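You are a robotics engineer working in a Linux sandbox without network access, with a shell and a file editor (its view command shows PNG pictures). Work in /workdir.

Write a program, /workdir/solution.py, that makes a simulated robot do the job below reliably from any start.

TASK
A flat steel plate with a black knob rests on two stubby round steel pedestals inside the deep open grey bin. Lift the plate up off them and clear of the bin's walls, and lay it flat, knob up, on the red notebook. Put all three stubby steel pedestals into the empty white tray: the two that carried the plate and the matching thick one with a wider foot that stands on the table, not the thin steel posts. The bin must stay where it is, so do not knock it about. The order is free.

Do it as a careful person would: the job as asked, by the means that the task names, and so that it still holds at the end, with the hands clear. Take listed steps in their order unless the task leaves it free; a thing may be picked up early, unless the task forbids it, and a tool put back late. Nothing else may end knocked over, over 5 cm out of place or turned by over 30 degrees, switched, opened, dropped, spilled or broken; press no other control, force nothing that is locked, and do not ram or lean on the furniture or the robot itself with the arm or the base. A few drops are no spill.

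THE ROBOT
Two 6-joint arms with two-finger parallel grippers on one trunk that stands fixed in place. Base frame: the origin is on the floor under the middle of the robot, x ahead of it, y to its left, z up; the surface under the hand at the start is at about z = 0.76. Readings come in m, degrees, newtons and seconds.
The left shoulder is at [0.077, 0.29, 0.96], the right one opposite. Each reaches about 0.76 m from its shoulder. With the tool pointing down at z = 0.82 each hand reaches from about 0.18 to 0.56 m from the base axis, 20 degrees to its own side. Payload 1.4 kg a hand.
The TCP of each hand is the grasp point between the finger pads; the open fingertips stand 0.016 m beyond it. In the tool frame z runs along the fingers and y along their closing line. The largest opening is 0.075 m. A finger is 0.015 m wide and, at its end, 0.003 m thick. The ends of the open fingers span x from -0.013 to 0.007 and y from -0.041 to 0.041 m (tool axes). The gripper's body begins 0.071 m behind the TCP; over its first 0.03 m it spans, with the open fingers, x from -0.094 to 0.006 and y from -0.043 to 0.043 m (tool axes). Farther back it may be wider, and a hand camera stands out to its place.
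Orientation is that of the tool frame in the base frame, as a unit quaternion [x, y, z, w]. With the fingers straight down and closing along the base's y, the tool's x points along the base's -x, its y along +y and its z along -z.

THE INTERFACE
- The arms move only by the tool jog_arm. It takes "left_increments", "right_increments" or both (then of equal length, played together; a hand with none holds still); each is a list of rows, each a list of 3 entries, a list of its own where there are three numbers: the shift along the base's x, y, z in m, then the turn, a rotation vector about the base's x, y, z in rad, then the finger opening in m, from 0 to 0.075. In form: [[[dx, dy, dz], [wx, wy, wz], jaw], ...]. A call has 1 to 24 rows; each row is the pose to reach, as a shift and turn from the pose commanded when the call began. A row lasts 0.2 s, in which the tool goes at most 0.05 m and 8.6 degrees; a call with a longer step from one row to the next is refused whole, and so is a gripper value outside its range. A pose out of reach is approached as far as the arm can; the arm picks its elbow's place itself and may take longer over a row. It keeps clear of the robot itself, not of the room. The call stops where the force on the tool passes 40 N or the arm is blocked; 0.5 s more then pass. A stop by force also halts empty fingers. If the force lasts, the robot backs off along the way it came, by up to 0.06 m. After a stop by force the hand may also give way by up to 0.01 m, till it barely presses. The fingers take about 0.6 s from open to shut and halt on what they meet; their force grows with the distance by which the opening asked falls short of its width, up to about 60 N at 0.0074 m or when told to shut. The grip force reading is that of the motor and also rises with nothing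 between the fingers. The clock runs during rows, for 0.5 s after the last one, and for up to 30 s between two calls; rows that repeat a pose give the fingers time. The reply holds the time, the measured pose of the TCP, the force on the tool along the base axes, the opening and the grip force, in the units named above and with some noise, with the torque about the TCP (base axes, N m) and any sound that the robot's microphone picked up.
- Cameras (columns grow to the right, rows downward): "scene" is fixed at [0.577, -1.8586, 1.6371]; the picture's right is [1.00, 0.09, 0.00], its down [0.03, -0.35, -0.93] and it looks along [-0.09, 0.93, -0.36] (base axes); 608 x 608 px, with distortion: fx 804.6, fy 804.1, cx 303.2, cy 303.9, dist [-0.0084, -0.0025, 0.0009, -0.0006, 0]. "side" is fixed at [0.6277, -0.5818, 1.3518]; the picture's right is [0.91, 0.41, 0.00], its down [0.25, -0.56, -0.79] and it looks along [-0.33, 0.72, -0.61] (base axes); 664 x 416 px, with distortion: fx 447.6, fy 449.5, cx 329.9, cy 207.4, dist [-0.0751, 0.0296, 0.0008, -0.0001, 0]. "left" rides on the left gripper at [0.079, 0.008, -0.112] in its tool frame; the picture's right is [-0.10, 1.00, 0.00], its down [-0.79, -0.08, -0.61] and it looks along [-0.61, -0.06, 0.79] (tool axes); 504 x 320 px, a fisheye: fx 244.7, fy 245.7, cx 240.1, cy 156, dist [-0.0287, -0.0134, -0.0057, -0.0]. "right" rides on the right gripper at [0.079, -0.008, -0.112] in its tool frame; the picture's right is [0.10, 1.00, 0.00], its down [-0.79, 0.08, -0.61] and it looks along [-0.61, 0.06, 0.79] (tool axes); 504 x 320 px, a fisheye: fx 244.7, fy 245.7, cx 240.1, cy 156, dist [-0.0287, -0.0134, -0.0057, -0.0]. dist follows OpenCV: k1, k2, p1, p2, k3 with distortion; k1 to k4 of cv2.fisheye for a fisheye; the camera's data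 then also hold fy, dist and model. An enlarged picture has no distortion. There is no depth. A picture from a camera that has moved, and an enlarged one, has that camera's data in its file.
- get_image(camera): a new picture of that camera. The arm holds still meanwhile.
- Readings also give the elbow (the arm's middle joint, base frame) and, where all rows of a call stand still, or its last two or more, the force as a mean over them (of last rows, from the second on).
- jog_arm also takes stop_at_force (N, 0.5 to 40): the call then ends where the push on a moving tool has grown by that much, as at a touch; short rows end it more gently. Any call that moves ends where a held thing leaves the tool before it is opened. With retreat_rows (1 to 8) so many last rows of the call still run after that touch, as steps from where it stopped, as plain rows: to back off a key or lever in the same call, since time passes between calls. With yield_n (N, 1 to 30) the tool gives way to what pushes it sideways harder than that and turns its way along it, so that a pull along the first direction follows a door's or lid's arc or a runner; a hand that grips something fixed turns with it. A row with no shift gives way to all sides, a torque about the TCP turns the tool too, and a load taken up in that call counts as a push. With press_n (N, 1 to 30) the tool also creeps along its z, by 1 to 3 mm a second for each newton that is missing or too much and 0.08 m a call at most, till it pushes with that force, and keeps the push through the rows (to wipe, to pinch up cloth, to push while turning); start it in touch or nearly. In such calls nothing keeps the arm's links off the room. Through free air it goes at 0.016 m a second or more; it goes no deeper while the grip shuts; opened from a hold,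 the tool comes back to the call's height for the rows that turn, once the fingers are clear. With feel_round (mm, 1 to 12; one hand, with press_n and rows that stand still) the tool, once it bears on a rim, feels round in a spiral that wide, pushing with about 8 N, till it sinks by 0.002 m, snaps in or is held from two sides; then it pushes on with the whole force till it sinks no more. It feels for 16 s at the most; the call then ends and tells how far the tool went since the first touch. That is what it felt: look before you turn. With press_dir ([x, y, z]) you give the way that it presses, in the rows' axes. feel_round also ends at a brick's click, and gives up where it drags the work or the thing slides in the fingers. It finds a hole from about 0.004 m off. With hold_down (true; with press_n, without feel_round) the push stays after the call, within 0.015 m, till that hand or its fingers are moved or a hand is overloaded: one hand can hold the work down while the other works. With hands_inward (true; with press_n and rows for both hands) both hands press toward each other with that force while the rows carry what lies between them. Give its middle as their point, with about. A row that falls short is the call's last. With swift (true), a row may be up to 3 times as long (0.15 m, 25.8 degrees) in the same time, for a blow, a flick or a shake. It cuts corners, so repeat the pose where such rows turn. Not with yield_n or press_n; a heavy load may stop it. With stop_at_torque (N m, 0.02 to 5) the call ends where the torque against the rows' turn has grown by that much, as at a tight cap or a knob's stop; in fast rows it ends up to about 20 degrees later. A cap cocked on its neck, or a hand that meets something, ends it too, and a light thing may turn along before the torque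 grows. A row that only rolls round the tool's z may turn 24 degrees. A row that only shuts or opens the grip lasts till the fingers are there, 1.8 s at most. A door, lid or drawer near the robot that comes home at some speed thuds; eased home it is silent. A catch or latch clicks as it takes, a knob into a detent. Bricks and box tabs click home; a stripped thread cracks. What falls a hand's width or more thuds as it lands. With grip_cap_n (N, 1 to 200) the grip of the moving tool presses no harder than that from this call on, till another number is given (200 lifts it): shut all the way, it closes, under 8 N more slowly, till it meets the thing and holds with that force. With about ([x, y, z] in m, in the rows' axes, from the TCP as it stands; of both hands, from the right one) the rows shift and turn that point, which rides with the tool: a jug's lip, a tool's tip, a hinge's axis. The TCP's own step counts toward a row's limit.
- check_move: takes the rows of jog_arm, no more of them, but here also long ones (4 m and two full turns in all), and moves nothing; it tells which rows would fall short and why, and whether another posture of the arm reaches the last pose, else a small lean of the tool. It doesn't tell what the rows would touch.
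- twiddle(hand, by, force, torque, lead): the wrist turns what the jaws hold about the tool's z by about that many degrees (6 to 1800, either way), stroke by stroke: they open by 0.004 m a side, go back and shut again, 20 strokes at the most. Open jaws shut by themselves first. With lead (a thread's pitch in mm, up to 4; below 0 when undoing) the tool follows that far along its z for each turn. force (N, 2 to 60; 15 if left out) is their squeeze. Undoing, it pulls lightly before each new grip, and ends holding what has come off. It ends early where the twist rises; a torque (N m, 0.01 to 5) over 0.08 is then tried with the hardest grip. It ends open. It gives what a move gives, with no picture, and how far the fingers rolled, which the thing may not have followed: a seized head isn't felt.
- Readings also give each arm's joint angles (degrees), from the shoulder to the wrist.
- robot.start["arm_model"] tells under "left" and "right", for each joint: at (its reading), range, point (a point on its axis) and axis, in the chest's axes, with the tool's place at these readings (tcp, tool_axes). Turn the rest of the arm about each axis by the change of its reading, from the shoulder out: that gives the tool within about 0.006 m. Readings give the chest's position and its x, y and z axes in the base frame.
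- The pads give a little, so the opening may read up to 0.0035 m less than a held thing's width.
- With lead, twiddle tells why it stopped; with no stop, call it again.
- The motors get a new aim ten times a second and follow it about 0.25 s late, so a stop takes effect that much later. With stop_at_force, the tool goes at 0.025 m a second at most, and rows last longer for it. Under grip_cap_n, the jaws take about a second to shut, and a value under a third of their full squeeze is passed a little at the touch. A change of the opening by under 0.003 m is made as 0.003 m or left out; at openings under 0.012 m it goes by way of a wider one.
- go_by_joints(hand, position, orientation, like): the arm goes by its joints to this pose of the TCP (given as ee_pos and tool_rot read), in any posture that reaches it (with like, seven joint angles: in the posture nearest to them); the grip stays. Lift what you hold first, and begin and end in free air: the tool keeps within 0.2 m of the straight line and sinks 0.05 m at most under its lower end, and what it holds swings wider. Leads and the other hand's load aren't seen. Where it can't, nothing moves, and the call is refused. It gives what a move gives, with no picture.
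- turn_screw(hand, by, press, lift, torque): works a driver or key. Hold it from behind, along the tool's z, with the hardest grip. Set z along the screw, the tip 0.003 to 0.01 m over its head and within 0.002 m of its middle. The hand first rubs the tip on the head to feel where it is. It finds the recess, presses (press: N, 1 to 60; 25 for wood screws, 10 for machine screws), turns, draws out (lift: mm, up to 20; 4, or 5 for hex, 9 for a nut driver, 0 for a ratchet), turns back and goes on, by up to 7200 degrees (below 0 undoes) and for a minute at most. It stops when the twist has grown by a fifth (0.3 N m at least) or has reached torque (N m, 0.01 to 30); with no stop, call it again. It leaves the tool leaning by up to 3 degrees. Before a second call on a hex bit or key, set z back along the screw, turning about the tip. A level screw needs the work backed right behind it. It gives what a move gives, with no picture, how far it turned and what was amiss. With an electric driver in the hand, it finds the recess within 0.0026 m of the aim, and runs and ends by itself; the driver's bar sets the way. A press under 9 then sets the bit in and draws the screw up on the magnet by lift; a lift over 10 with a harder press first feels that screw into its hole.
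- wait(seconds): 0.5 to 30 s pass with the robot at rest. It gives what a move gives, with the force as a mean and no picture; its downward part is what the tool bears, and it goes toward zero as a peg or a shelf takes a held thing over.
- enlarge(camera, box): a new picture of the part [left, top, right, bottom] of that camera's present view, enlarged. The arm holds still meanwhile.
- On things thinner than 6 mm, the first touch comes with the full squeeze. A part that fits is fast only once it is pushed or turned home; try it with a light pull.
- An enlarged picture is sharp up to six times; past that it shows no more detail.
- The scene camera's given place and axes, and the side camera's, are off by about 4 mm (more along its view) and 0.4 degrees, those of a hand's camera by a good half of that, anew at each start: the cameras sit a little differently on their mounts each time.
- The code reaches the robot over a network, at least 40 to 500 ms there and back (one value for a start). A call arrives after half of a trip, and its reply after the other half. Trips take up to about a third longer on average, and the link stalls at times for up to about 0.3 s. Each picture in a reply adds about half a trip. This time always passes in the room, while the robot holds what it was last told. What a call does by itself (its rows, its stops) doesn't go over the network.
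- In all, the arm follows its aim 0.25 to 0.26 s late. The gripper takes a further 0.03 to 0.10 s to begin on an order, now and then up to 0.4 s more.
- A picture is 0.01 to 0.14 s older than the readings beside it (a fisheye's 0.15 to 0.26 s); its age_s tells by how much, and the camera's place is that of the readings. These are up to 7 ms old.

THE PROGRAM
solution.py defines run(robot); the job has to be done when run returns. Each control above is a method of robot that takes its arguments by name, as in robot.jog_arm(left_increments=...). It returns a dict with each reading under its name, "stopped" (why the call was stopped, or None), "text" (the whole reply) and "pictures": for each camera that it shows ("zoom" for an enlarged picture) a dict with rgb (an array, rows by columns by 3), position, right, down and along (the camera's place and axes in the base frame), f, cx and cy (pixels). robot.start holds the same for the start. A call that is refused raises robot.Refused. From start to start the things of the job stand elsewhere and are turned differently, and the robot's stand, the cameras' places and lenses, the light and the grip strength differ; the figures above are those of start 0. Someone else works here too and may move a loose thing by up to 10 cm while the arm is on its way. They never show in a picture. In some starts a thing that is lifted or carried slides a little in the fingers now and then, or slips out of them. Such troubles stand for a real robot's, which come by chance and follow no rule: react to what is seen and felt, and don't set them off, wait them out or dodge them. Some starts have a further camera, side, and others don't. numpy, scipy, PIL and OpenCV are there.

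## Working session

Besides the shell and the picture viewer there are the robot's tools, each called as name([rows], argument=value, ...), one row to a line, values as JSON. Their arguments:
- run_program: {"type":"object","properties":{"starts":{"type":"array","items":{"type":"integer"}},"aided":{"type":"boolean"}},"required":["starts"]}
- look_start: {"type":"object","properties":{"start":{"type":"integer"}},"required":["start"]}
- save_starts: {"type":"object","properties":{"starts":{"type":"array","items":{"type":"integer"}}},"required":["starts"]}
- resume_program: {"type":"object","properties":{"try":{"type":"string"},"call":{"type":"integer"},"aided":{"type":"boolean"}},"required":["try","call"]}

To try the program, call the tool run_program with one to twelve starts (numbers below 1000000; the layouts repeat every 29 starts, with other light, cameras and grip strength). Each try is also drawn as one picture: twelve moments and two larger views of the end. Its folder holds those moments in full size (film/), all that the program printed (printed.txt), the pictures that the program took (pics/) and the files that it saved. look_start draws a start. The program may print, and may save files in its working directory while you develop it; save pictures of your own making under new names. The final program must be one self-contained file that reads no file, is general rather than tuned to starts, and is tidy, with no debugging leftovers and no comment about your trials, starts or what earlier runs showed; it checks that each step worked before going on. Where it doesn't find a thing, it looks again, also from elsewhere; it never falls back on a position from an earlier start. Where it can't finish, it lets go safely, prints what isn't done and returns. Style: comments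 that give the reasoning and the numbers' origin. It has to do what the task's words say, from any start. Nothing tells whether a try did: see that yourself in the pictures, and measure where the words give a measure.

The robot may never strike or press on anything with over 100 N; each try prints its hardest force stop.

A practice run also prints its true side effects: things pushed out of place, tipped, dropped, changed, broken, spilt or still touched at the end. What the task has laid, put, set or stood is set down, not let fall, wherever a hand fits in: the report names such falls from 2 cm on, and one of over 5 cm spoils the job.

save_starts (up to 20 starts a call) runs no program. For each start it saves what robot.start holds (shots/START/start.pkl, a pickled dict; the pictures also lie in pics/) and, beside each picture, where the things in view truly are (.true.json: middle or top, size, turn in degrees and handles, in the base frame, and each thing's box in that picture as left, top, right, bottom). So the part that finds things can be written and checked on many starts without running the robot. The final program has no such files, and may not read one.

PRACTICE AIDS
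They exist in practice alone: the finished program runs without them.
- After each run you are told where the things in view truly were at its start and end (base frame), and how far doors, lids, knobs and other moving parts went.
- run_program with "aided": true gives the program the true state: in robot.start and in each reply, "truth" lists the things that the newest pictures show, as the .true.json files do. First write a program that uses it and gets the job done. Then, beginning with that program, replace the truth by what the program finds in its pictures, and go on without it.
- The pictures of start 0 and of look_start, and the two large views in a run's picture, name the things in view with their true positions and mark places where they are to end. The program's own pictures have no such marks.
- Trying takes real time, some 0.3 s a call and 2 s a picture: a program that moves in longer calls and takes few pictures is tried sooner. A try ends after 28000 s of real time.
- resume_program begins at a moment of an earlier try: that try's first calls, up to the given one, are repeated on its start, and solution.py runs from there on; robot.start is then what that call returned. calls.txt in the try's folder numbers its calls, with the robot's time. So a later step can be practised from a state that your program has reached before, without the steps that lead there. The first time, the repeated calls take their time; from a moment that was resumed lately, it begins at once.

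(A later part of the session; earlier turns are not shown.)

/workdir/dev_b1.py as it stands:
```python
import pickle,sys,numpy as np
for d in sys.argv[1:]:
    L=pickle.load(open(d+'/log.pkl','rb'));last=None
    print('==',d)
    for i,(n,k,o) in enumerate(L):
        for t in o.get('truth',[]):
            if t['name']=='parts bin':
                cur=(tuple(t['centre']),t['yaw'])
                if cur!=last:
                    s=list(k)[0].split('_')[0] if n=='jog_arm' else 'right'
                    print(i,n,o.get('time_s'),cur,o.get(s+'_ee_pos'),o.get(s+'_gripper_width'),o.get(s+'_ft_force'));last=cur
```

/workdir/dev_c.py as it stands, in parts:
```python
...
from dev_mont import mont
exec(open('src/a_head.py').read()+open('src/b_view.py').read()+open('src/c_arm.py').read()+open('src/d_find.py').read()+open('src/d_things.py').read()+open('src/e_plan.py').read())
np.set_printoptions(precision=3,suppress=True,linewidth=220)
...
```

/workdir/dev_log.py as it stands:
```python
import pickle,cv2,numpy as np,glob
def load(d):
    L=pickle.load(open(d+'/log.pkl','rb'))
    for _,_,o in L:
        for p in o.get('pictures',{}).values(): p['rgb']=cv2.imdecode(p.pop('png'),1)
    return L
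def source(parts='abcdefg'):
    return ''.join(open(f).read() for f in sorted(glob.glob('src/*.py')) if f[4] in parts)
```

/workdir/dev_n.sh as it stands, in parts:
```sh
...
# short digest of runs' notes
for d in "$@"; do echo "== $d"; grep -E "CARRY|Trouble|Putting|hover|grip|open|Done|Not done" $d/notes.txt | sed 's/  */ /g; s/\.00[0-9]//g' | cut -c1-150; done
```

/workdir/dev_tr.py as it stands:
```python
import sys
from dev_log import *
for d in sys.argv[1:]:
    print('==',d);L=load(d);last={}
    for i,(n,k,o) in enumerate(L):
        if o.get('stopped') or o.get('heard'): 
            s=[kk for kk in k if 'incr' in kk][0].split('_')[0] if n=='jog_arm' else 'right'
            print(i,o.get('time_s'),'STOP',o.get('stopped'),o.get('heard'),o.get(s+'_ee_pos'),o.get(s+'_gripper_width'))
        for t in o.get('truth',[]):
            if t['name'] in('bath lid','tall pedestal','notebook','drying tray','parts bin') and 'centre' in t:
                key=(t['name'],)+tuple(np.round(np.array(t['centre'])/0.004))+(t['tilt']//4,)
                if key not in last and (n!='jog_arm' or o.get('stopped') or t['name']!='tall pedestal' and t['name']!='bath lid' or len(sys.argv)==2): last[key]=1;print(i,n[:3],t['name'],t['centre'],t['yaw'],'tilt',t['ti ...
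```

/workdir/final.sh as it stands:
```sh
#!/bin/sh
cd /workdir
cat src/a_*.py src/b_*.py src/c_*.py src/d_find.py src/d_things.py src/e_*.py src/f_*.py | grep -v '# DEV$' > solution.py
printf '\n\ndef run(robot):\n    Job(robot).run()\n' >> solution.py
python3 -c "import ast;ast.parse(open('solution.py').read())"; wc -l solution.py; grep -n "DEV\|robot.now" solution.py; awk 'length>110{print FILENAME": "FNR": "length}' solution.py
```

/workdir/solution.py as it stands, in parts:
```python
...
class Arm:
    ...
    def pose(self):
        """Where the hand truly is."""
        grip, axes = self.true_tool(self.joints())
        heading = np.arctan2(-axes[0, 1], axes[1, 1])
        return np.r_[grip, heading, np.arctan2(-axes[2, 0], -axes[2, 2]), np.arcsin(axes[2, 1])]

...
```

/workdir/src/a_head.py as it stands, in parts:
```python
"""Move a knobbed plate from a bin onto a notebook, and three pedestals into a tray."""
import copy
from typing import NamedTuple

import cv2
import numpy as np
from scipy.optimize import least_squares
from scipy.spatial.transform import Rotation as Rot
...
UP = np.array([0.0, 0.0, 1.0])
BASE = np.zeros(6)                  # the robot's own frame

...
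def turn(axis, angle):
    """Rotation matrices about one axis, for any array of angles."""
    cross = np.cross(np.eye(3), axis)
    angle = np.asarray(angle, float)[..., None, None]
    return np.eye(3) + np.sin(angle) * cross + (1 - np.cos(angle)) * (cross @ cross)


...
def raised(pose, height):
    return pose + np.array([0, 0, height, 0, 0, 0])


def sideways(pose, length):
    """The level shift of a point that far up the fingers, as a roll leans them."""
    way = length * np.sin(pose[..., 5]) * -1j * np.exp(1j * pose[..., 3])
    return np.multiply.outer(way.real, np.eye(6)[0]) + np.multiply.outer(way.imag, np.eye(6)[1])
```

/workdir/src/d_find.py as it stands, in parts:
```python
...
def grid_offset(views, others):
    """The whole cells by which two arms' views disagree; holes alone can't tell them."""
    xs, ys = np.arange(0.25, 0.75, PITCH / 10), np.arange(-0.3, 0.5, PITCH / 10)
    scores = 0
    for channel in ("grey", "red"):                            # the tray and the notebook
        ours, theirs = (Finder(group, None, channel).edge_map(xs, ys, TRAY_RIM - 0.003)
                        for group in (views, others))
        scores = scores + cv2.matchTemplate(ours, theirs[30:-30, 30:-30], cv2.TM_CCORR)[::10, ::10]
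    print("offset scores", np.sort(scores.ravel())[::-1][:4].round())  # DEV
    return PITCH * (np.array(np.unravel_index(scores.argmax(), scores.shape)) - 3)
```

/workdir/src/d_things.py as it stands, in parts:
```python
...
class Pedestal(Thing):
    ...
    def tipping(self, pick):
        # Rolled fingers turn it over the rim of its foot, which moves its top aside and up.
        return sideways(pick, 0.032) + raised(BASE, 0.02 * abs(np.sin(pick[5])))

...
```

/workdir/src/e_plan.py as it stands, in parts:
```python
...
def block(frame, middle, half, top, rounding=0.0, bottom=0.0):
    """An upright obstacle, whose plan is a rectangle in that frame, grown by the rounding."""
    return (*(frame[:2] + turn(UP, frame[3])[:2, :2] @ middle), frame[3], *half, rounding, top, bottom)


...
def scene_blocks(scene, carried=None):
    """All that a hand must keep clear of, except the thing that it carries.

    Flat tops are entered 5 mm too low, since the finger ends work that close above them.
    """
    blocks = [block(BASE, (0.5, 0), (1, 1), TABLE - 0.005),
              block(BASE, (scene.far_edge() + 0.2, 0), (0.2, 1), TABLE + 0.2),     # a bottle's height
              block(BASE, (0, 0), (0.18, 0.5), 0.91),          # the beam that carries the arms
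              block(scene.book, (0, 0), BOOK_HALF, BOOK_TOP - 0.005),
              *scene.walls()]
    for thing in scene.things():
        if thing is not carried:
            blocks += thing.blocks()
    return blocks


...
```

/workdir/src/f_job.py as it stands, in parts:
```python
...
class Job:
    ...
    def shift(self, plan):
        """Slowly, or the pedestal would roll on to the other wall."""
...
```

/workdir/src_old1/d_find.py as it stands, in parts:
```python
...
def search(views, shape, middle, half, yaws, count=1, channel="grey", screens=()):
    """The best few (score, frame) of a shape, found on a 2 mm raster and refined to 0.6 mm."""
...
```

run_program(starts=[7,13,21], aided=true)

```text
start 7: the program ran to its end; ended at 2410 s after 1203 calls; force stops 0; side effects: none; picture: runs/021_start7/film.png
truly, at the start (base frame, m): bath lid middle [0.5, -0.155, 0.816], turned -90.0 degrees; notebook middle [0.441, 0.283, 0.766], turned -27.0 degrees; drying tray top [0.51, 0.05, 0.761], turned 0.0 degrees; tall pedestal middle [0.398, 0.014, 0.779], turned -6.0 degrees; parts bin middle [0.5, -0.15, 0.822], turned 0.0 degrees; drying tray middle [0.51, 0.05, 0.769], turned 0.0 degrees; long optical post middle [0.66, -0.17, 0.803], turned -90.0 degrees; short optical post middle [0.66, -0.21, 0.791], turned -90.0 degrees; post rack middle [0.66, -0.23, 0.773], turned -90.0 degrees; thumbscrew middle [0.658, -0.063, 0.775], turned -90.0 degrees; upper mirror knob middle [0.667, -0.382, 0.862], turned to 0.0 degrees (shut 0.0, open 120.0); thumbscrew middle [0.682, -0.086, 0.775], turned -90.0 degrees; screw tray middle [0.67, -0.05, 0.771], turned -90.0 degrees; thumbscrew middle [0.658, -0.017, 0.775], turned -90.0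 degrees; lid middle [0.685, 0.235, 0.943], turned -90.0 degrees; lower mirror knob middle [0.691, -0.358, 0.828], turned to 0.0 degrees (shut 0.0, open 120.0)
truly, at the end (base frame, m): bath lid middle [0.448, 0.282, 0.787], turned -119.0 degrees; notebook middle [0.441, 0.283, 0.766], turned -27.0 degrees; drying tray top [0.511, 0.05, 0.761], turned 0.0 degrees; tall pedestal middle [0.474, 0.044, 0.778], turned 124.0 degrees; tall pedestal middle [0.513, 0.059, 0.783], turned -35.0 degrees; upper mirror knob middle [0.667, -0.382, 0.862], turned to 0.0 degrees (shut 0.0, open 120.0); cured mirror middle [0.633, -0.55, 0.768], turned -98.0 degrees; parts bin middle [0.5, -0.151, 0.822], turned 0.0 degrees
truly, parts that move: upper mirror knob turns from 0 (shut) to 120 (open) degrees: 0 at the start, 0 to 0 on the way, 0 at the end; lower mirror knob turns from 0 (shut) to 120 (open) degrees: 0 at the start, 0 to 0 on the way, 0 at the end
INJECTED wall [-0.033  0.01   0.797  1.735  0.489  0.27 ]
INJECTED wall [-0.041  0.045  0.794  0.     0.069  0.   ]
INJECTED topple [ 0.012 -0.015  0.814  1.383  1.02   0.098]
INJECTED topple [ 0.011  0.05   0.814 -1.289 -0.391  0.685]
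INJECTED topple [-0.034 -0.04   0.814 -0.203  0.316 -0.662]
INJECTED topple [-0.003 -0.074  0.814 -0.065  0.459 -0.058]
Done: the plate lies on the notebook and three pedestals are in the tray.

start 13: the program ran to its end; ended at 1506 s after 872 calls; force stops 0; side effects: none; picture: runs/021_start13/film.png
truly, at the start (base frame, m): bath lid middle [0.5, -0.205, 0.816], turned -90.0 degrees; notebook middle [0.441, 0.305, 0.766], turned -176.0 degrees; drying tray top [0.501, 0.002, 0.761], turned -177.0 degrees; tall pedestal middle [0.382, -0.056, 0.779], turned 9.0 degrees; drying tray middle [0.501, 0.002, 0.769], turned -177.0 degrees; lid middle [0.685, 0.185, 0.943], turned -90.0 degrees; parts bin middle [0.5, -0.2, 0.822], turned 0.0 degrees; deionised water bottle middle [0.685, 0.185, 0.854], turned -90.0 degrees; lid middle [0.67, 0.01, 0.81], turned -90.0 degrees; lab beaker middle [0.685, 0.09, 0.807], turned -90.0 degrees; crystal jar middle [0.67, 0.01, 0.786], turned -90.0 degrees; thumbscrew middle [0.658, -0.067, 0.775], turned -90.0 degrees; thumbscrew middle [0.658, -0.113, 0.775], turned -90.0 degrees
truly, at the end (base frame, m): bath lid middle [0.443, 0.306, 0.787], turned 94.0 degrees; notebook middle [0.441, 0.305, 0.766], turned -176.0 degrees; tall pedestal middle [0.458, 0.002, 0.778], turned -106.0 degrees; drying tray top [0.501, 0.002, 0.761], turned -177.0 degrees; tall pedestal middle [0.552, 0.021, 0.783], turned -4.0 degrees; tall pedestal middle [0.508, -0.001, 0.783], turned 19.0 degrees; parts bin middle [0.5, -0.2, 0.822], turned 0.0 degrees; upper mirror knob middle [0.667, -0.432, 0.862], turned to 0.0 degrees (shut 0.0, open 120.0)
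truly, parts that move: upper mirror knob turns from 0 (shut) to 120 (open) degrees: 0 at the start, 0 to 0 on the way, 0 at the end; lower mirror knob turns from 0 (shut) to 120 (open) degrees: 0 at the start, 0 to 0 on the way, 0 at the end
INJECTED wall [ 0.035  0.031  0.798  1.552  0.419 -0.36 ]
INJECTED wall [-0.043 -0.022  0.797  0.     0.139  0.   ]
459s Trouble: the fingers missed the pedestal.
INJECTED topple [ 0.031 -0.07   0.814 -1.074  0.975  0.111]
INJECTED topple [ 0.005 -0.075  0.814 -1.325  0.372  0.125]
INJECTED topple [-0.04  -0.018  0.814 -0.152 -0.002 -0.489]
INJECTED topple [ 0.005 -0.014  0.814  1.235  0.881  0.154]
Done: the plate lies on the notebook and three pedestals are in the tray.

start 21: the program ran to its end; ended at 1917 s after 1072 calls; force stops 0; side effects: none; picture: runs/021_start21/film.png
truly, at the start (base frame, m): bath lid middle [0.5, -0.105, 0.816], turned -90.0 degrees; notebook middle [0.439, 0.293, 0.766], turned -105.0 degrees; drying tray top [0.522, 0.092, 0.761], turned -2.0 degrees; tall pedestal middle [0.387, -0.021, 0.779], turned 129.0 degrees; drying tray middle [0.522, 0.092, 0.769], turned -2.0 degrees; parts bin middle [0.5, -0.1, 0.822], turned 0.0 degrees; lid middle [0.67, 0.11, 0.81], turned -90.0 degrees; crystal jar middle [0.67, 0.11, 0.786], turned -90.0 degrees; lid middle [0.685, 0.285, 0.943], turned -90.0 degrees; cured mirror middle [0.633, -0.5, 0.768], turned -98.0 degrees; thumbscrew middle [0.658, 0.033, 0.775], turned -90.0 degrees; lab beaker middle [0.685, 0.19, 0.807], turned -90.0 degrees; upper mirror knob middle [0.667, -0.332, 0.862], turned to 0.0 degrees (shut 0.0, open 120.0); deionised water bottle middle [0.685, 0.285, 0.854], turned -90.0 degrees; thumbscrew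 middle [0.658, -0.013, 0.775], turned -90.0 degrees; screw tray middle [0.67, 0.0, 0.771], turned -90.0 degrees
truly, at the end (base frame, m): bath lid middle [0.443, 0.29, 0.787], turned -15.0 degrees; notebook middle [0.439, 0.293, 0.766], turned -105.0 degrees; drying tray top [0.522, 0.092, 0.761], turned -2.0 degrees; tall pedestal middle [0.484, 0.094, 0.778], turned 81.0 degrees; tall pedestal middle [0.529, 0.088, 0.783], turned 125.0 degrees
truly, parts that move: upper mirror knob turns from 0 (shut) to 120 (open) degrees: 0 at the start, 0 to 0 on the way, 0 at the end; lower mirror knob turns from 0 (shut) to 120 (open) degrees: 0 at the start, 0 to 0 on the way, 0 at the end; waveplate lever turns from 0 (shut) to 46 (open) degrees: -0 at the start, -0 to -0 on the way, -0 at the end
76s Trouble: the left arm stopped in row 3 (left hand): the held thing left the tool; the commanded pose is now the measured one.
115s Trouble: the plate isn't in sight.
344s Trouble: the fingers missed the plate.
INJECTED wall [ 0.036  0.049  0.798  1.643  0.559 -0.45 ]
INJECTED wall [ 0.037 -0.046  0.798  1.278  0.698 -0.36 ]
INJECTED topple [-0.034  0.071  0.814  0.028 -0.069  0.77 ]
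INJECTED topple [ 0.005 -0.031  0.814  1.207  1.085  0.078]
1190s Trouble: the right arm stopped in row 3 (right hand): the held thing left the tool; the commanded pose is now the measured one.
INJECTED topple [ 0.033 -0.038  0.814  1.603 -0.019 -0.506]
1568s Trouble: there is no safe way to go on.
Done: the plate lies on the notebook and three pedestals are in the tray.
```

```bash
cd /workdir && export OMP_NUM_THREADS=1 OPENBLAS_NUM_THREADS=1; python3 dev_b1.py runs/021_start7 runs/021_start13 runs/021_start21 | cut -c1-70; python3 - <<'E'
import glob,re,numpy as np
first=[];later=[];op=[]
for f in sorted(glob.glob('runs/021_*/notes.txt')):
    prev='';kind=''
    for l in open(f):
        if 'CARRY' in l: kind=l.split()[3]
        if 'creep' in l:
            v=np.array(re.search(r'\[(.*)\]',l).group(1).split(),float)
            (first if prev.strip().startswith('grip') else op if prev.strip().startswith('open') else later).append((np.linalg.norm(v[:3]),*v[:3]))
        prev=l
for n,a in(('first',first),('open',op),('later',later)):
    x=np.array(a);print(n,len(x),np.percentile(x[:,0],[10,50,90,99,100]).round(1), 'horiz',np.percentile(np.hypot(x[:,1],x[:,2]),[50,90,99,100]).round(1))
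E
for s in 7 13; do grep -E "DRAG" runs/021_start$s/notes.txt | sed 's/  */ /g; s/\.00[0-9] / /g' | cut -c1-130; echo; done; awk '/^4..s CARRY/{exit} {print}' runs/021_start21/notes.txt | grep -E "CARRY|Trouble|plate|grip|hover" | sed 's/  */ /g; s/\.00[0-9] / /g' | cut -c1-130; python3 dev_tr.py runs/021_start21 x 2>/dev/null | grep -E "bath|STOP" | head -12
```

```text
== runs/021_start7
0 start 0.0 ((0.5, -0.15, 0.822), 0.0) [0.351, -0.1792, 0.9597] 0.0749
362 jog_arm 658.5 ((0.501, -0.15, 0.822), 0.0) [0.5065, -0.0907, 0.827
525 jog_arm 995.5 ((0.5, -0.15, 0.822), 0.0) [0.4496, -0.2191, 0.7873]
863 jog_arm 1759.4 ((0.5, -0.151, 0.822), 0.0) [0.4841, -0.1332, 0.79]
== runs/021_start13
0 start 0.0 ((0.5, -0.2, 0.822), 0.0) [0.2439, -0.4833, 1.0186] 0.075 
== runs/021_start21
0 start 0.0 ((0.5, -0.1, 0.822), 0.0) [0.2709, -0.4544, 0.9578] 0.075 
first 41 [ 3.6  7.5 10.7 13.3 14.2] horiz [4.3 6.5 7.1 7.2]
open 22 [0.9 1.5 4.4 7.  7.6] horiz [1.  2.2 2.6 2.7]
later 599 [ 0.7  1.8  6.8 16.6 19.2] horiz [ 1.1  2.8  6.8 11.9]
1062s CARRY DRAG right [ 0.53 -0.217 0.781 0. -0.091 -1.627] [ 0.515 -0.219 0.805 90.248 0. -10.314] [-0.024 0.032] 0.03
1169s CARRY DRAG right [ 0.529 -0.202 0.779 0. 0.144 -1.663] [ 0.515 -0.207 0.802 90.248 0. -10.314] [-0.026 0.03 ] 0.05
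1275s CARRY DRAG right [ 0.526 -0.185 0.78 0. 0.401 -1.601] [ 0.53 -0.214 0.796 80.22 16.044 -20.628] [-0.028 0.028] 0.07
1382s CARRY DRAG right [ 0.514 -0.169 0.78 0. 0.398 -1.609] [ 0.522 -0.197 0.797 80.22 24.066 -10.314] [-0.03 0.026] 0.13
1491s CARRY DRAG right [ 0.497 -0.141 0.78 0. 0.924 -1.347] [ 0.503 -0.175 0.797 90.248 32.088 0. ] [-0.029 0.027] 0.08
1598s CARRY DRAG right [ 0.472 -0.11 0.78 0. 1.158 -1.132] [ 0.456 -0.121 0.803 -90.248 0. -10.314] [ 0.03 -0.027] 0.07
1706s CARRY DRAG right [ 0.482 -0.121 0.779 0. 0.997 -1.25 ] [ 0.475 -0.093 0.797 90.248 32.088 10.314] [-0.01 -0.039] 0.13
2056s CARRY DRAG right [ 0.517 -0.074 0.778 0. 1.439 0.736] [ 0.528 -0.085 0.802 -90.248 -8.022 20.628] [-0.03 -0.027] 0.08


 plate 0.58 0.57 [ 0.5122 -0.1166 0.8024 -0.0013 0. 0. ]
 choice plate [(0.66, 0.08), (inf, inf)]
37s CARRY left Plate [ 0.512 -0.116 0.825 -30 32 -5.157] [ 0.453 0.278 0.795 45 32 0. ] 0.08
 hover 6 0.49 [-1. 0.]
 grip 0.0232 53.3 [-0.3 0. -1. -0.2 -2.5 4.2]
76s Trouble: the left arm stopped in row 3 (left hand): the held thing left the tool; the commanded pose is now the measured one.
 plate 0.18 -0.03 [ 0.5082 -0.1305 0.8044 -0.0005 0. 0. ]
 plate 0.22 0.0 [0.5268 0.0764 0.775 1.5307 0. 0. ]
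 plate 0.27 0.01 [0.5404 0.0837 0.7623 1.5347 0. 0. ]
 plate 0.21 0.04 [ 0.4949 -0.0796 0.8833 0. 0. 0. ]
 plate 0.47 0.13 [ 0.6104 -0.0878 0.8345 0.017 -0.0033 1.0594]
115s Trouble: the plate isn't in sight.
 plate 0.19 0.06 [ 0.5027 -0.1314 0.809 -0.0011 0. 0. ]
 plate 0.22 0.02 [0.5263 0.0766 0.7753 1.531 0. 0. ]
 plate 0.25 0.01 [0.5404 0.075 0.7595 1.5322 0. 0. ]
 plate 0.21 0.04 [ 0.4956 -0.0773 0.8825 -0 0. 0. ]
 plate 0.36 0.28 [ 0.5326 -0.1242 0.7955 0.0036 0.0029 0.6077]
 choice plate [(6.42, 3.49), (inf, inf)]
 choice plate [(inf, inf), (1.23, 0.41)]
182s CARRY right Plate [ 0.541 -0.124 0.815 0. 24 0. ] [ 0.525 -0.35 0.792 -5. 48 0. ] 0.41
 hover 6 0.37 [ 1. -1.]
 grip 0.023 52.7 [ 0.1 0. -1.6 2.1 3.4 1.2]
 plate 0.12 0.01 [ 0.522 -0.334 0.7983 0.0896 0. 0. ]
 plate 0.19 0.14 [ 0.5041 -0.1177 0.7782 0.0025 0. 0. ]
 plate 0.52 0.59 [ 0.5514 -0.3529 0.7606 0.0815 0. 0. ]
 choice plate [(inf, inf), (inf, inf)]
 choice plate [(inf, inf), (0.51, 0.13)]
311s CARRY right Plate [ 0.551 -0.353 0.783 -30 32 0. ] [ 0.506 0.096 0.8 35 32 0. ] 0.13
 hover 6 0.39 [-8. -4.]
 grip 0.0 33.7 [-0.1 -0.5 -0.6 -3.1 0.6 -0.2]
344s Trouble: the fingers missed the plate.
 plate 0.1 0.06 [ 0.5593 -0.3071 0.8036 0.0069 0. 0. ]
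 plate 0.3 0.52 [ 0.5116 -0.1618 0.7745 0.1122 0. 0. ]
 plate 0.45 0.57 [ 0.4806 -0.3825 0.7608 0.0854 0. 0. ]
 choice plate [(inf, inf), (inf, inf)]
 choice plate [(inf, inf), (0.38, 0.05)]
385s CARRY right Plate [ 0.481 -0.383 0.783 -55 40 0. ] [ 0.536 0.095 0.8 25 40 0. ] 0.05
 hover 6 0.4 [-1. 0.]
 grip 0.023 52.9 [ 0. 0.1 -0.2 -2.3 1.1 -1.9]
 plate 0.15 0.04 [0.5179 0.0926 0.7966 1.4781 0. 0. ]
 plate 0.56 0.53 [0.5399 0.0977 0.7784 1.4802 0. 0. ]
 choice plate [(0.15, 0.04), (inf, inf)]
0 sta bath lid [0.5, -0.105, 0.816] -90.0 tilt 0
40 76.0 STOP stopped in row 3 (left hand): the held thing left the tool; the commanded pose is now the measured one None [0.5016, -0.1007, 0.8895] 0.0
40 jog bath lid [0.528, -0.113, 0.808] -90.0 tilt 34
152 get bath lid [0.539, -0.341, 0.774] -85.0 tilt 0
178 get bath lid [0.488, -0.362, 0.774] -85.0 tilt 0
189 get bath lid [0.468, -0.371, 0.774] -85.0 tilt 0
257 get bath lid [0.527, 0.11, 0.792] -5.0 tilt 0
316 get bath lid [0.443, 0.29, 0.787] -15.0 tilt 0
662 1189.6 STOP stopped in row 3 (right hand): the held thing left the tool; the commanded pose is now the measured one None [0.4685, -0.1285, 0.8335] 0.0
```

```bash
cd /workdir && python3 - <<'E'
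import re
def sub(p,*pairs):
    s=open(p).read()
    for a,b in pairs:
        assert a in s,(p,a)
        s=s.replace(a,b)
    open(p,'w').write(s)

sub('src/a_head.py',
('"""Move a knobbed plate from a bin onto a notebook, and three pedestals into a tray."""',
'''"""Move a knobbed plate from a bin onto a notebook, and three pedestals into a tray.

The bench's grid of holes gives the true pose of each picture from a hand's camera, and so
calibrates the soft arms.  The things are found by fitting their edges to several such pictures.
Then one thing is carried, on a way planned with a model of the hand, and all is looked at anew:
that checks the step, and it also catches whatever has slipped, rolled or been moved meanwhile.
"""'''),
("BASE = np.zeros(6)                  # the robot's own frame","ORIGIN = np.zeros(6)                # the robot's own frame"),
('''    way = length * np.sin(pose[..., 5]) * -1j * np.exp(1j * pose[..., 3])
    return np.multiply.outer(way.real, np.eye(6)[0]) + np.multiply.outer(way.imag, np.eye(6)[1])
''','''    shift = np.zeros_like(pose)
    shift[..., :3] = -length * np.sin(pose[..., 5:]) * turn(UP, pose[..., 3])[..., 1]
    return shift
'''))
for p in ('src/d_things.py','src/e_plan.py','src/f_job.py'):
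    s=open(p).read()
    s=s.replace('block(BASE','block(ORIGIN').replace('raised(BASE','raised(ORIGIN')
    s=re.sub(r'\bBASE\b','SOLE',s)
    open(p,'w').write(s)
E
./final.sh; awk 'length>104{print FNR": "$0}' solution.py
```

```text
1510 solution.py
solution.py: 421: 125
solution.py: 723: 114
solution.py: 935: 124
solution.py: 936: 117
solution.py: 979: 112
solution.py: 990: 115
solution.py: 991: 119
solution.py: 1178: 117
solution.py: 1337: 112
solution.py: 1351: 121
solution.py: 1379: 121
328:         front = np.interp(-z, [-0.016, 0.008, 0.028, 0.04, 0.048], [-0.01, -0.026, -0.045, -0.064, -0.094])
332:     balls += [(x, y, -0.08, 0.011) for x, y in grid(np.linspace(-0.085, -0.003, 7), spread(0.033, 0.014))
421:         self.errors = least_squares(lambda errors: np.r_[(weights * self.misfit(errors)).ravel(), errors / self.ERROR_SIZES],
517:             cv2.fillConvexPoly(view.clear, cv2.convexHull(pixels[pixels[:, 0] > -999].astype(np.int32)), 0)
666:             total = total + weight * np.linalg.norm(slopes, axis=-1) * (along / (abs(along) + 1e-9)) ** 2
723:             points, along = (np.where(shape[:, 6:7] > 0, part @ facing.swapaxes(1, 2), part @ axes.swapaxes(1, 2))
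730:             fit = ((a * v - b * u) ** 2 - (a * u + b * v) ** 2) / (np.hypot(a, b) * (u * u + v * v) + 1e-9)
912:                 *(block(self.bin, (side * (x - 0.005), -y), (0.007, 0.0025), BIN_RIM) for side in (-1, 1)),
935:         self.bin = self.find(Finder(views), "bin", BIN_SHAPE, np.r_[self.HALF_TURN, self.HALF_TURN - np.pi], 0.25, self.bin)
936:         self.book = self.find(Finder(views, self.bin, "red"), "notebook", BOOK_SHAPE, self.HALF_TURN, 0.2, self.book)
979:                             or crowding(self.walls(), to_world(thing.frame, [0.01 * UP, 0.028 * UP]), 0.004) > 2
980:                             or any(np.linalg.norm(thing.grip() - other.grip()) < 0.026 for _, other in found))
989:         if sum(score > 0.35 for score, _ in best_three(fits)) < (1 if self.in_bin(self.plate.frame) else 3):
990:             for match in finder.scan(FallenPedestal.PLAN, area, [TABLE + FOOT_R + 0.002], self.HALF_TURN[::4], 15):
991:                 score, frame = finder.fit(Pedestal.SHAPE, FallenPedestal.guesses(match), [0.001] * 3 + [0, 0.04, 0.04])
1082:         moves = np.array([(x, y, 0.01, *turns) for turns in [(0, 0, 0), *0.05 * np.eye(3), *-0.05 * np.eye(3)]
1162:     places = np.array([grid(*grip[:, None], headings, tilts, [0]).reshape(picks.shape) for grip in grips])
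1174:         costs = (pick_costs[:, t] + lean_costs[:, t, u])[:, None] + place_costs[:, None, :, u] + load_costs
1178:     for cost, pick, slant, place, spot in sorted(options, key=lambda option: option[0])[:6 + int(30 * thing.lean())]:
1197:     behind = np.r_[pedestal.grip()[:2], BIN_FLOOR + 0.018] + way * ((pedestal.hull() @ way).min() - 0.014)
1225:     poses[:, :2] = target[:2] - camera[:, :2] - ahead[:, None] * np.c_[np.cos(headings), np.sin(headings)]
1323:             if np.linalg.norm(pedestal.frame[:2] - scene.tray[:2]) > 0.17 or scene.in_bin(pedestal.frame):
1337:         return np.mean([tuple(cell) in self.scene.bare for cell in np.round(points[:, :2] / PITCH).astype(int)])
1351:             plans = [plan_carry(arm, self.scene, thing, spots, dislike) for arm in (self.left, self.right) if len(spots)]
1352:             best = min([best] + [plan for plan in plans if plan.risk < daring], key=lambda plan: plan.cost)
1379:         shown = [k for k in range(len(down) - 6) if Finder([], self.scene.bin).sight(arm.view_from(down[k]), top)[1] > 0]
1479:         for rounds_left in range(30, -1, -1):                  # six times what it takes if all goes well
```

```bash
cd /workdir && grep -h "offset scores" runs/01[2-9]_*/notes.txt runs/02*/notes.txt | sed 's/offset scores//; s/[][]//g' | awk '{printf "%.2f(%d,%d,%d) ", $2/$1,$1,$2,$4}'; echo; grep -H "offset scores" runs/0*/notes.txt | sed 's/offset scores//; s/[][]//g' | awk '$3/$2>0.75{print}'; cat dev_r1.py; ls cache | head -40; cat dev_cache.py
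```

```text
0.71(539,382,250) 0.70(542,379,281) 0.51(533,273,234) 0.62(547,339,222) 0.76(611,467,323) 0.80(521,415,338) 0.67(522,348,216) 0.71(582,412,252) 0.59(762,452,276) 0.62(544,335,210) 0.74(524,386,278) 0.69(495,344,234) 0.64(528,338,194) 0.70(573,402,269) 0.67(574,382,190) 0.65(610,399,300) 0.71(584,415,276) 0.74(592,436,301) 0.67(611,409,303) 0.72(571,412,254) 0.53(472,252,206) 0.66(609,400,301) 0.69(549,378,253) 0.71(578,410,268) 0.66(618,407,310) 0.67(543,362,276) 0.64(524,337,214) 0.68(613,414,308) 
runs/009_start0/notes.txt: 492. 411. 319. 279.
runs/009_start1/notes.txt: 493. 374. 287. 259.
runs/009_start7/notes.txt: 566. 431. 335. 316.
runs/009_start8/notes.txt: 546. 475. 395. 375.
runs/010_start0/notes.txt: 465. 407. 319. 250.
runs/010_start3/notes.txt: 378. 303. 290. 239.
runs/013_start16/notes.txt: 611. 467. 328. 323.
runs/013_start17/notes.txt: 521. 415. 343. 338.
from dev_rep import *
d=sys.argv[1]
ims=[]
for i,a,vs in replay(d):
    v=vs[0]
    # where the truth box of the bin / notebook / plate lies vs the projection of the true place
    T={t['name']:t for t in v.truth}
    print(i,a.side,len(v.holes),v.place, 'mount',(1e3*(a.mount-a.given_mount)).round(1))
    if a.side=='left' and len(ims)<6:
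        im=v.rgb[...,::-1].copy()
        for p in v.project(np.c_[v.holes+v.place[:2],np.full(len(v.holes),TABLE)][None])[0]: cv2.circle(im,tuple(int(x) for x in p),2,(0,255,0),-1)
        cv2.putText(im,str(i),(5,20),0,.7,(0,255,255),2);ims.append(im)
    if len(ims)==6: break
cv2.imwrite('v/m.png',np.vstack([np.hstack(ims[i:i+3]) for i in range(0,len(ims),3)]))
print(a.errors, (1e3*a.misfit(a.errors)).round(1))
008_start3.pkl
009_start0.pkl
009_start1.pkl
009_start4.pkl
009_start5.pkl
009_start6.pkl
009_start7.pkl
009_start8.pkl
010_start0.pkl
010_start3.pkl
011_start10.pkl
011_start4.pkl
011_start5.pkl
011_start7.pkl
011_start8.pkl
011_start9.pkl
013_start11.pkl
013_start13.pkl
013_start14.pkl
013_start15.pkl
013_start16.pkl
013_start17.pkl
014_start19.pkl
014_start21.pkl
014_start23.pkl
"""replay logs -> cache/<run>.pkl: list of groups (kind, views, truth), views shifted into the true frame"""
from dev_rep import *
import dev_rep;print=dev_rep.print=lambda *a:None
def things(T): return [t for t in T if 'centre' in t and t['name'] in('bath lid','tall pedestal','notebook','drying tray','parts bin')]
for d in sys.argv[1:]:
    looks=[vs for _,_,vs in replay(d)]
    if not looks: continue
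    T0={}
    for t in things(load(d)[0][2].get('truth',[]))+[t for vs in looks[:8] for t in things(vs[0].truth)]: T0.setdefault(t['name'],t)
    f=Scene().find(Finder([v for vs in looks[:8] for v in vs if len(vs[0].holes)]),'bin',BIN_SHAPE,[0],.2,None)
    off=np.round((f[:2]-T0['parts bin']['centre'][:2]-.0125)/.025)*.025+.0125
    groups=[]
    for vs in looks:
        vs[0].place[:2]-=off;wide=vs[0].jaw>.07
        if groups and wide and groups[-1][-1][0].jaw>.07 and not (len(groups[-1])>=6 and vs[0].side!=groups[-1][-1][0].side or len(groups[-1])>=8): groups[-1].append(vs)
        else: groups.append([vs])
    out=[]
    for g in groups:
        T={'peds':[]}
        for vs in g:
            for t in things(vs[0].truth):
                if t['name']=='tall pedestal':
                    if not any(np.allclose(t['centre'],u['centre'],atol=.004) for u in T['peds']): T['peds'].append(t)
                else: T[t['name']]=t
        for k in ('parts bin','drying tray','notebook'): T0[k]=T.setdefault(k,T0.get(k))
        out.append(('survey' if g[0][0].jaw>.07 else 'hover',[dict(pic=dict(rgb=cv2.imencode('.png',v.rgb)[1],position=v.place,right=v.axes[:,0],down=v.axes[:,1],along=v.axes[:,2],f=v.focal[0],fy=v.focal[1],cx=v.centre[0],cy=v.centre[1],model='fisheye' if v.fisheye else '',dist=v.dist),clear=cv2.imencode('.png',(v.clear*255).astype(np.uint8))[1],locked=len(vs[0].holes)>0,side=v.side,call=v.call,holes=v.holes,jaw=v.jaw) for vs in g for v in vs],T))
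    pickle.dump(out,open('cache/'+os.path.basename(d)+'.pkl','wb'));builtins.print(d,off,[(k[0],len(g)) for k,g,_ in out],flush=True)
```

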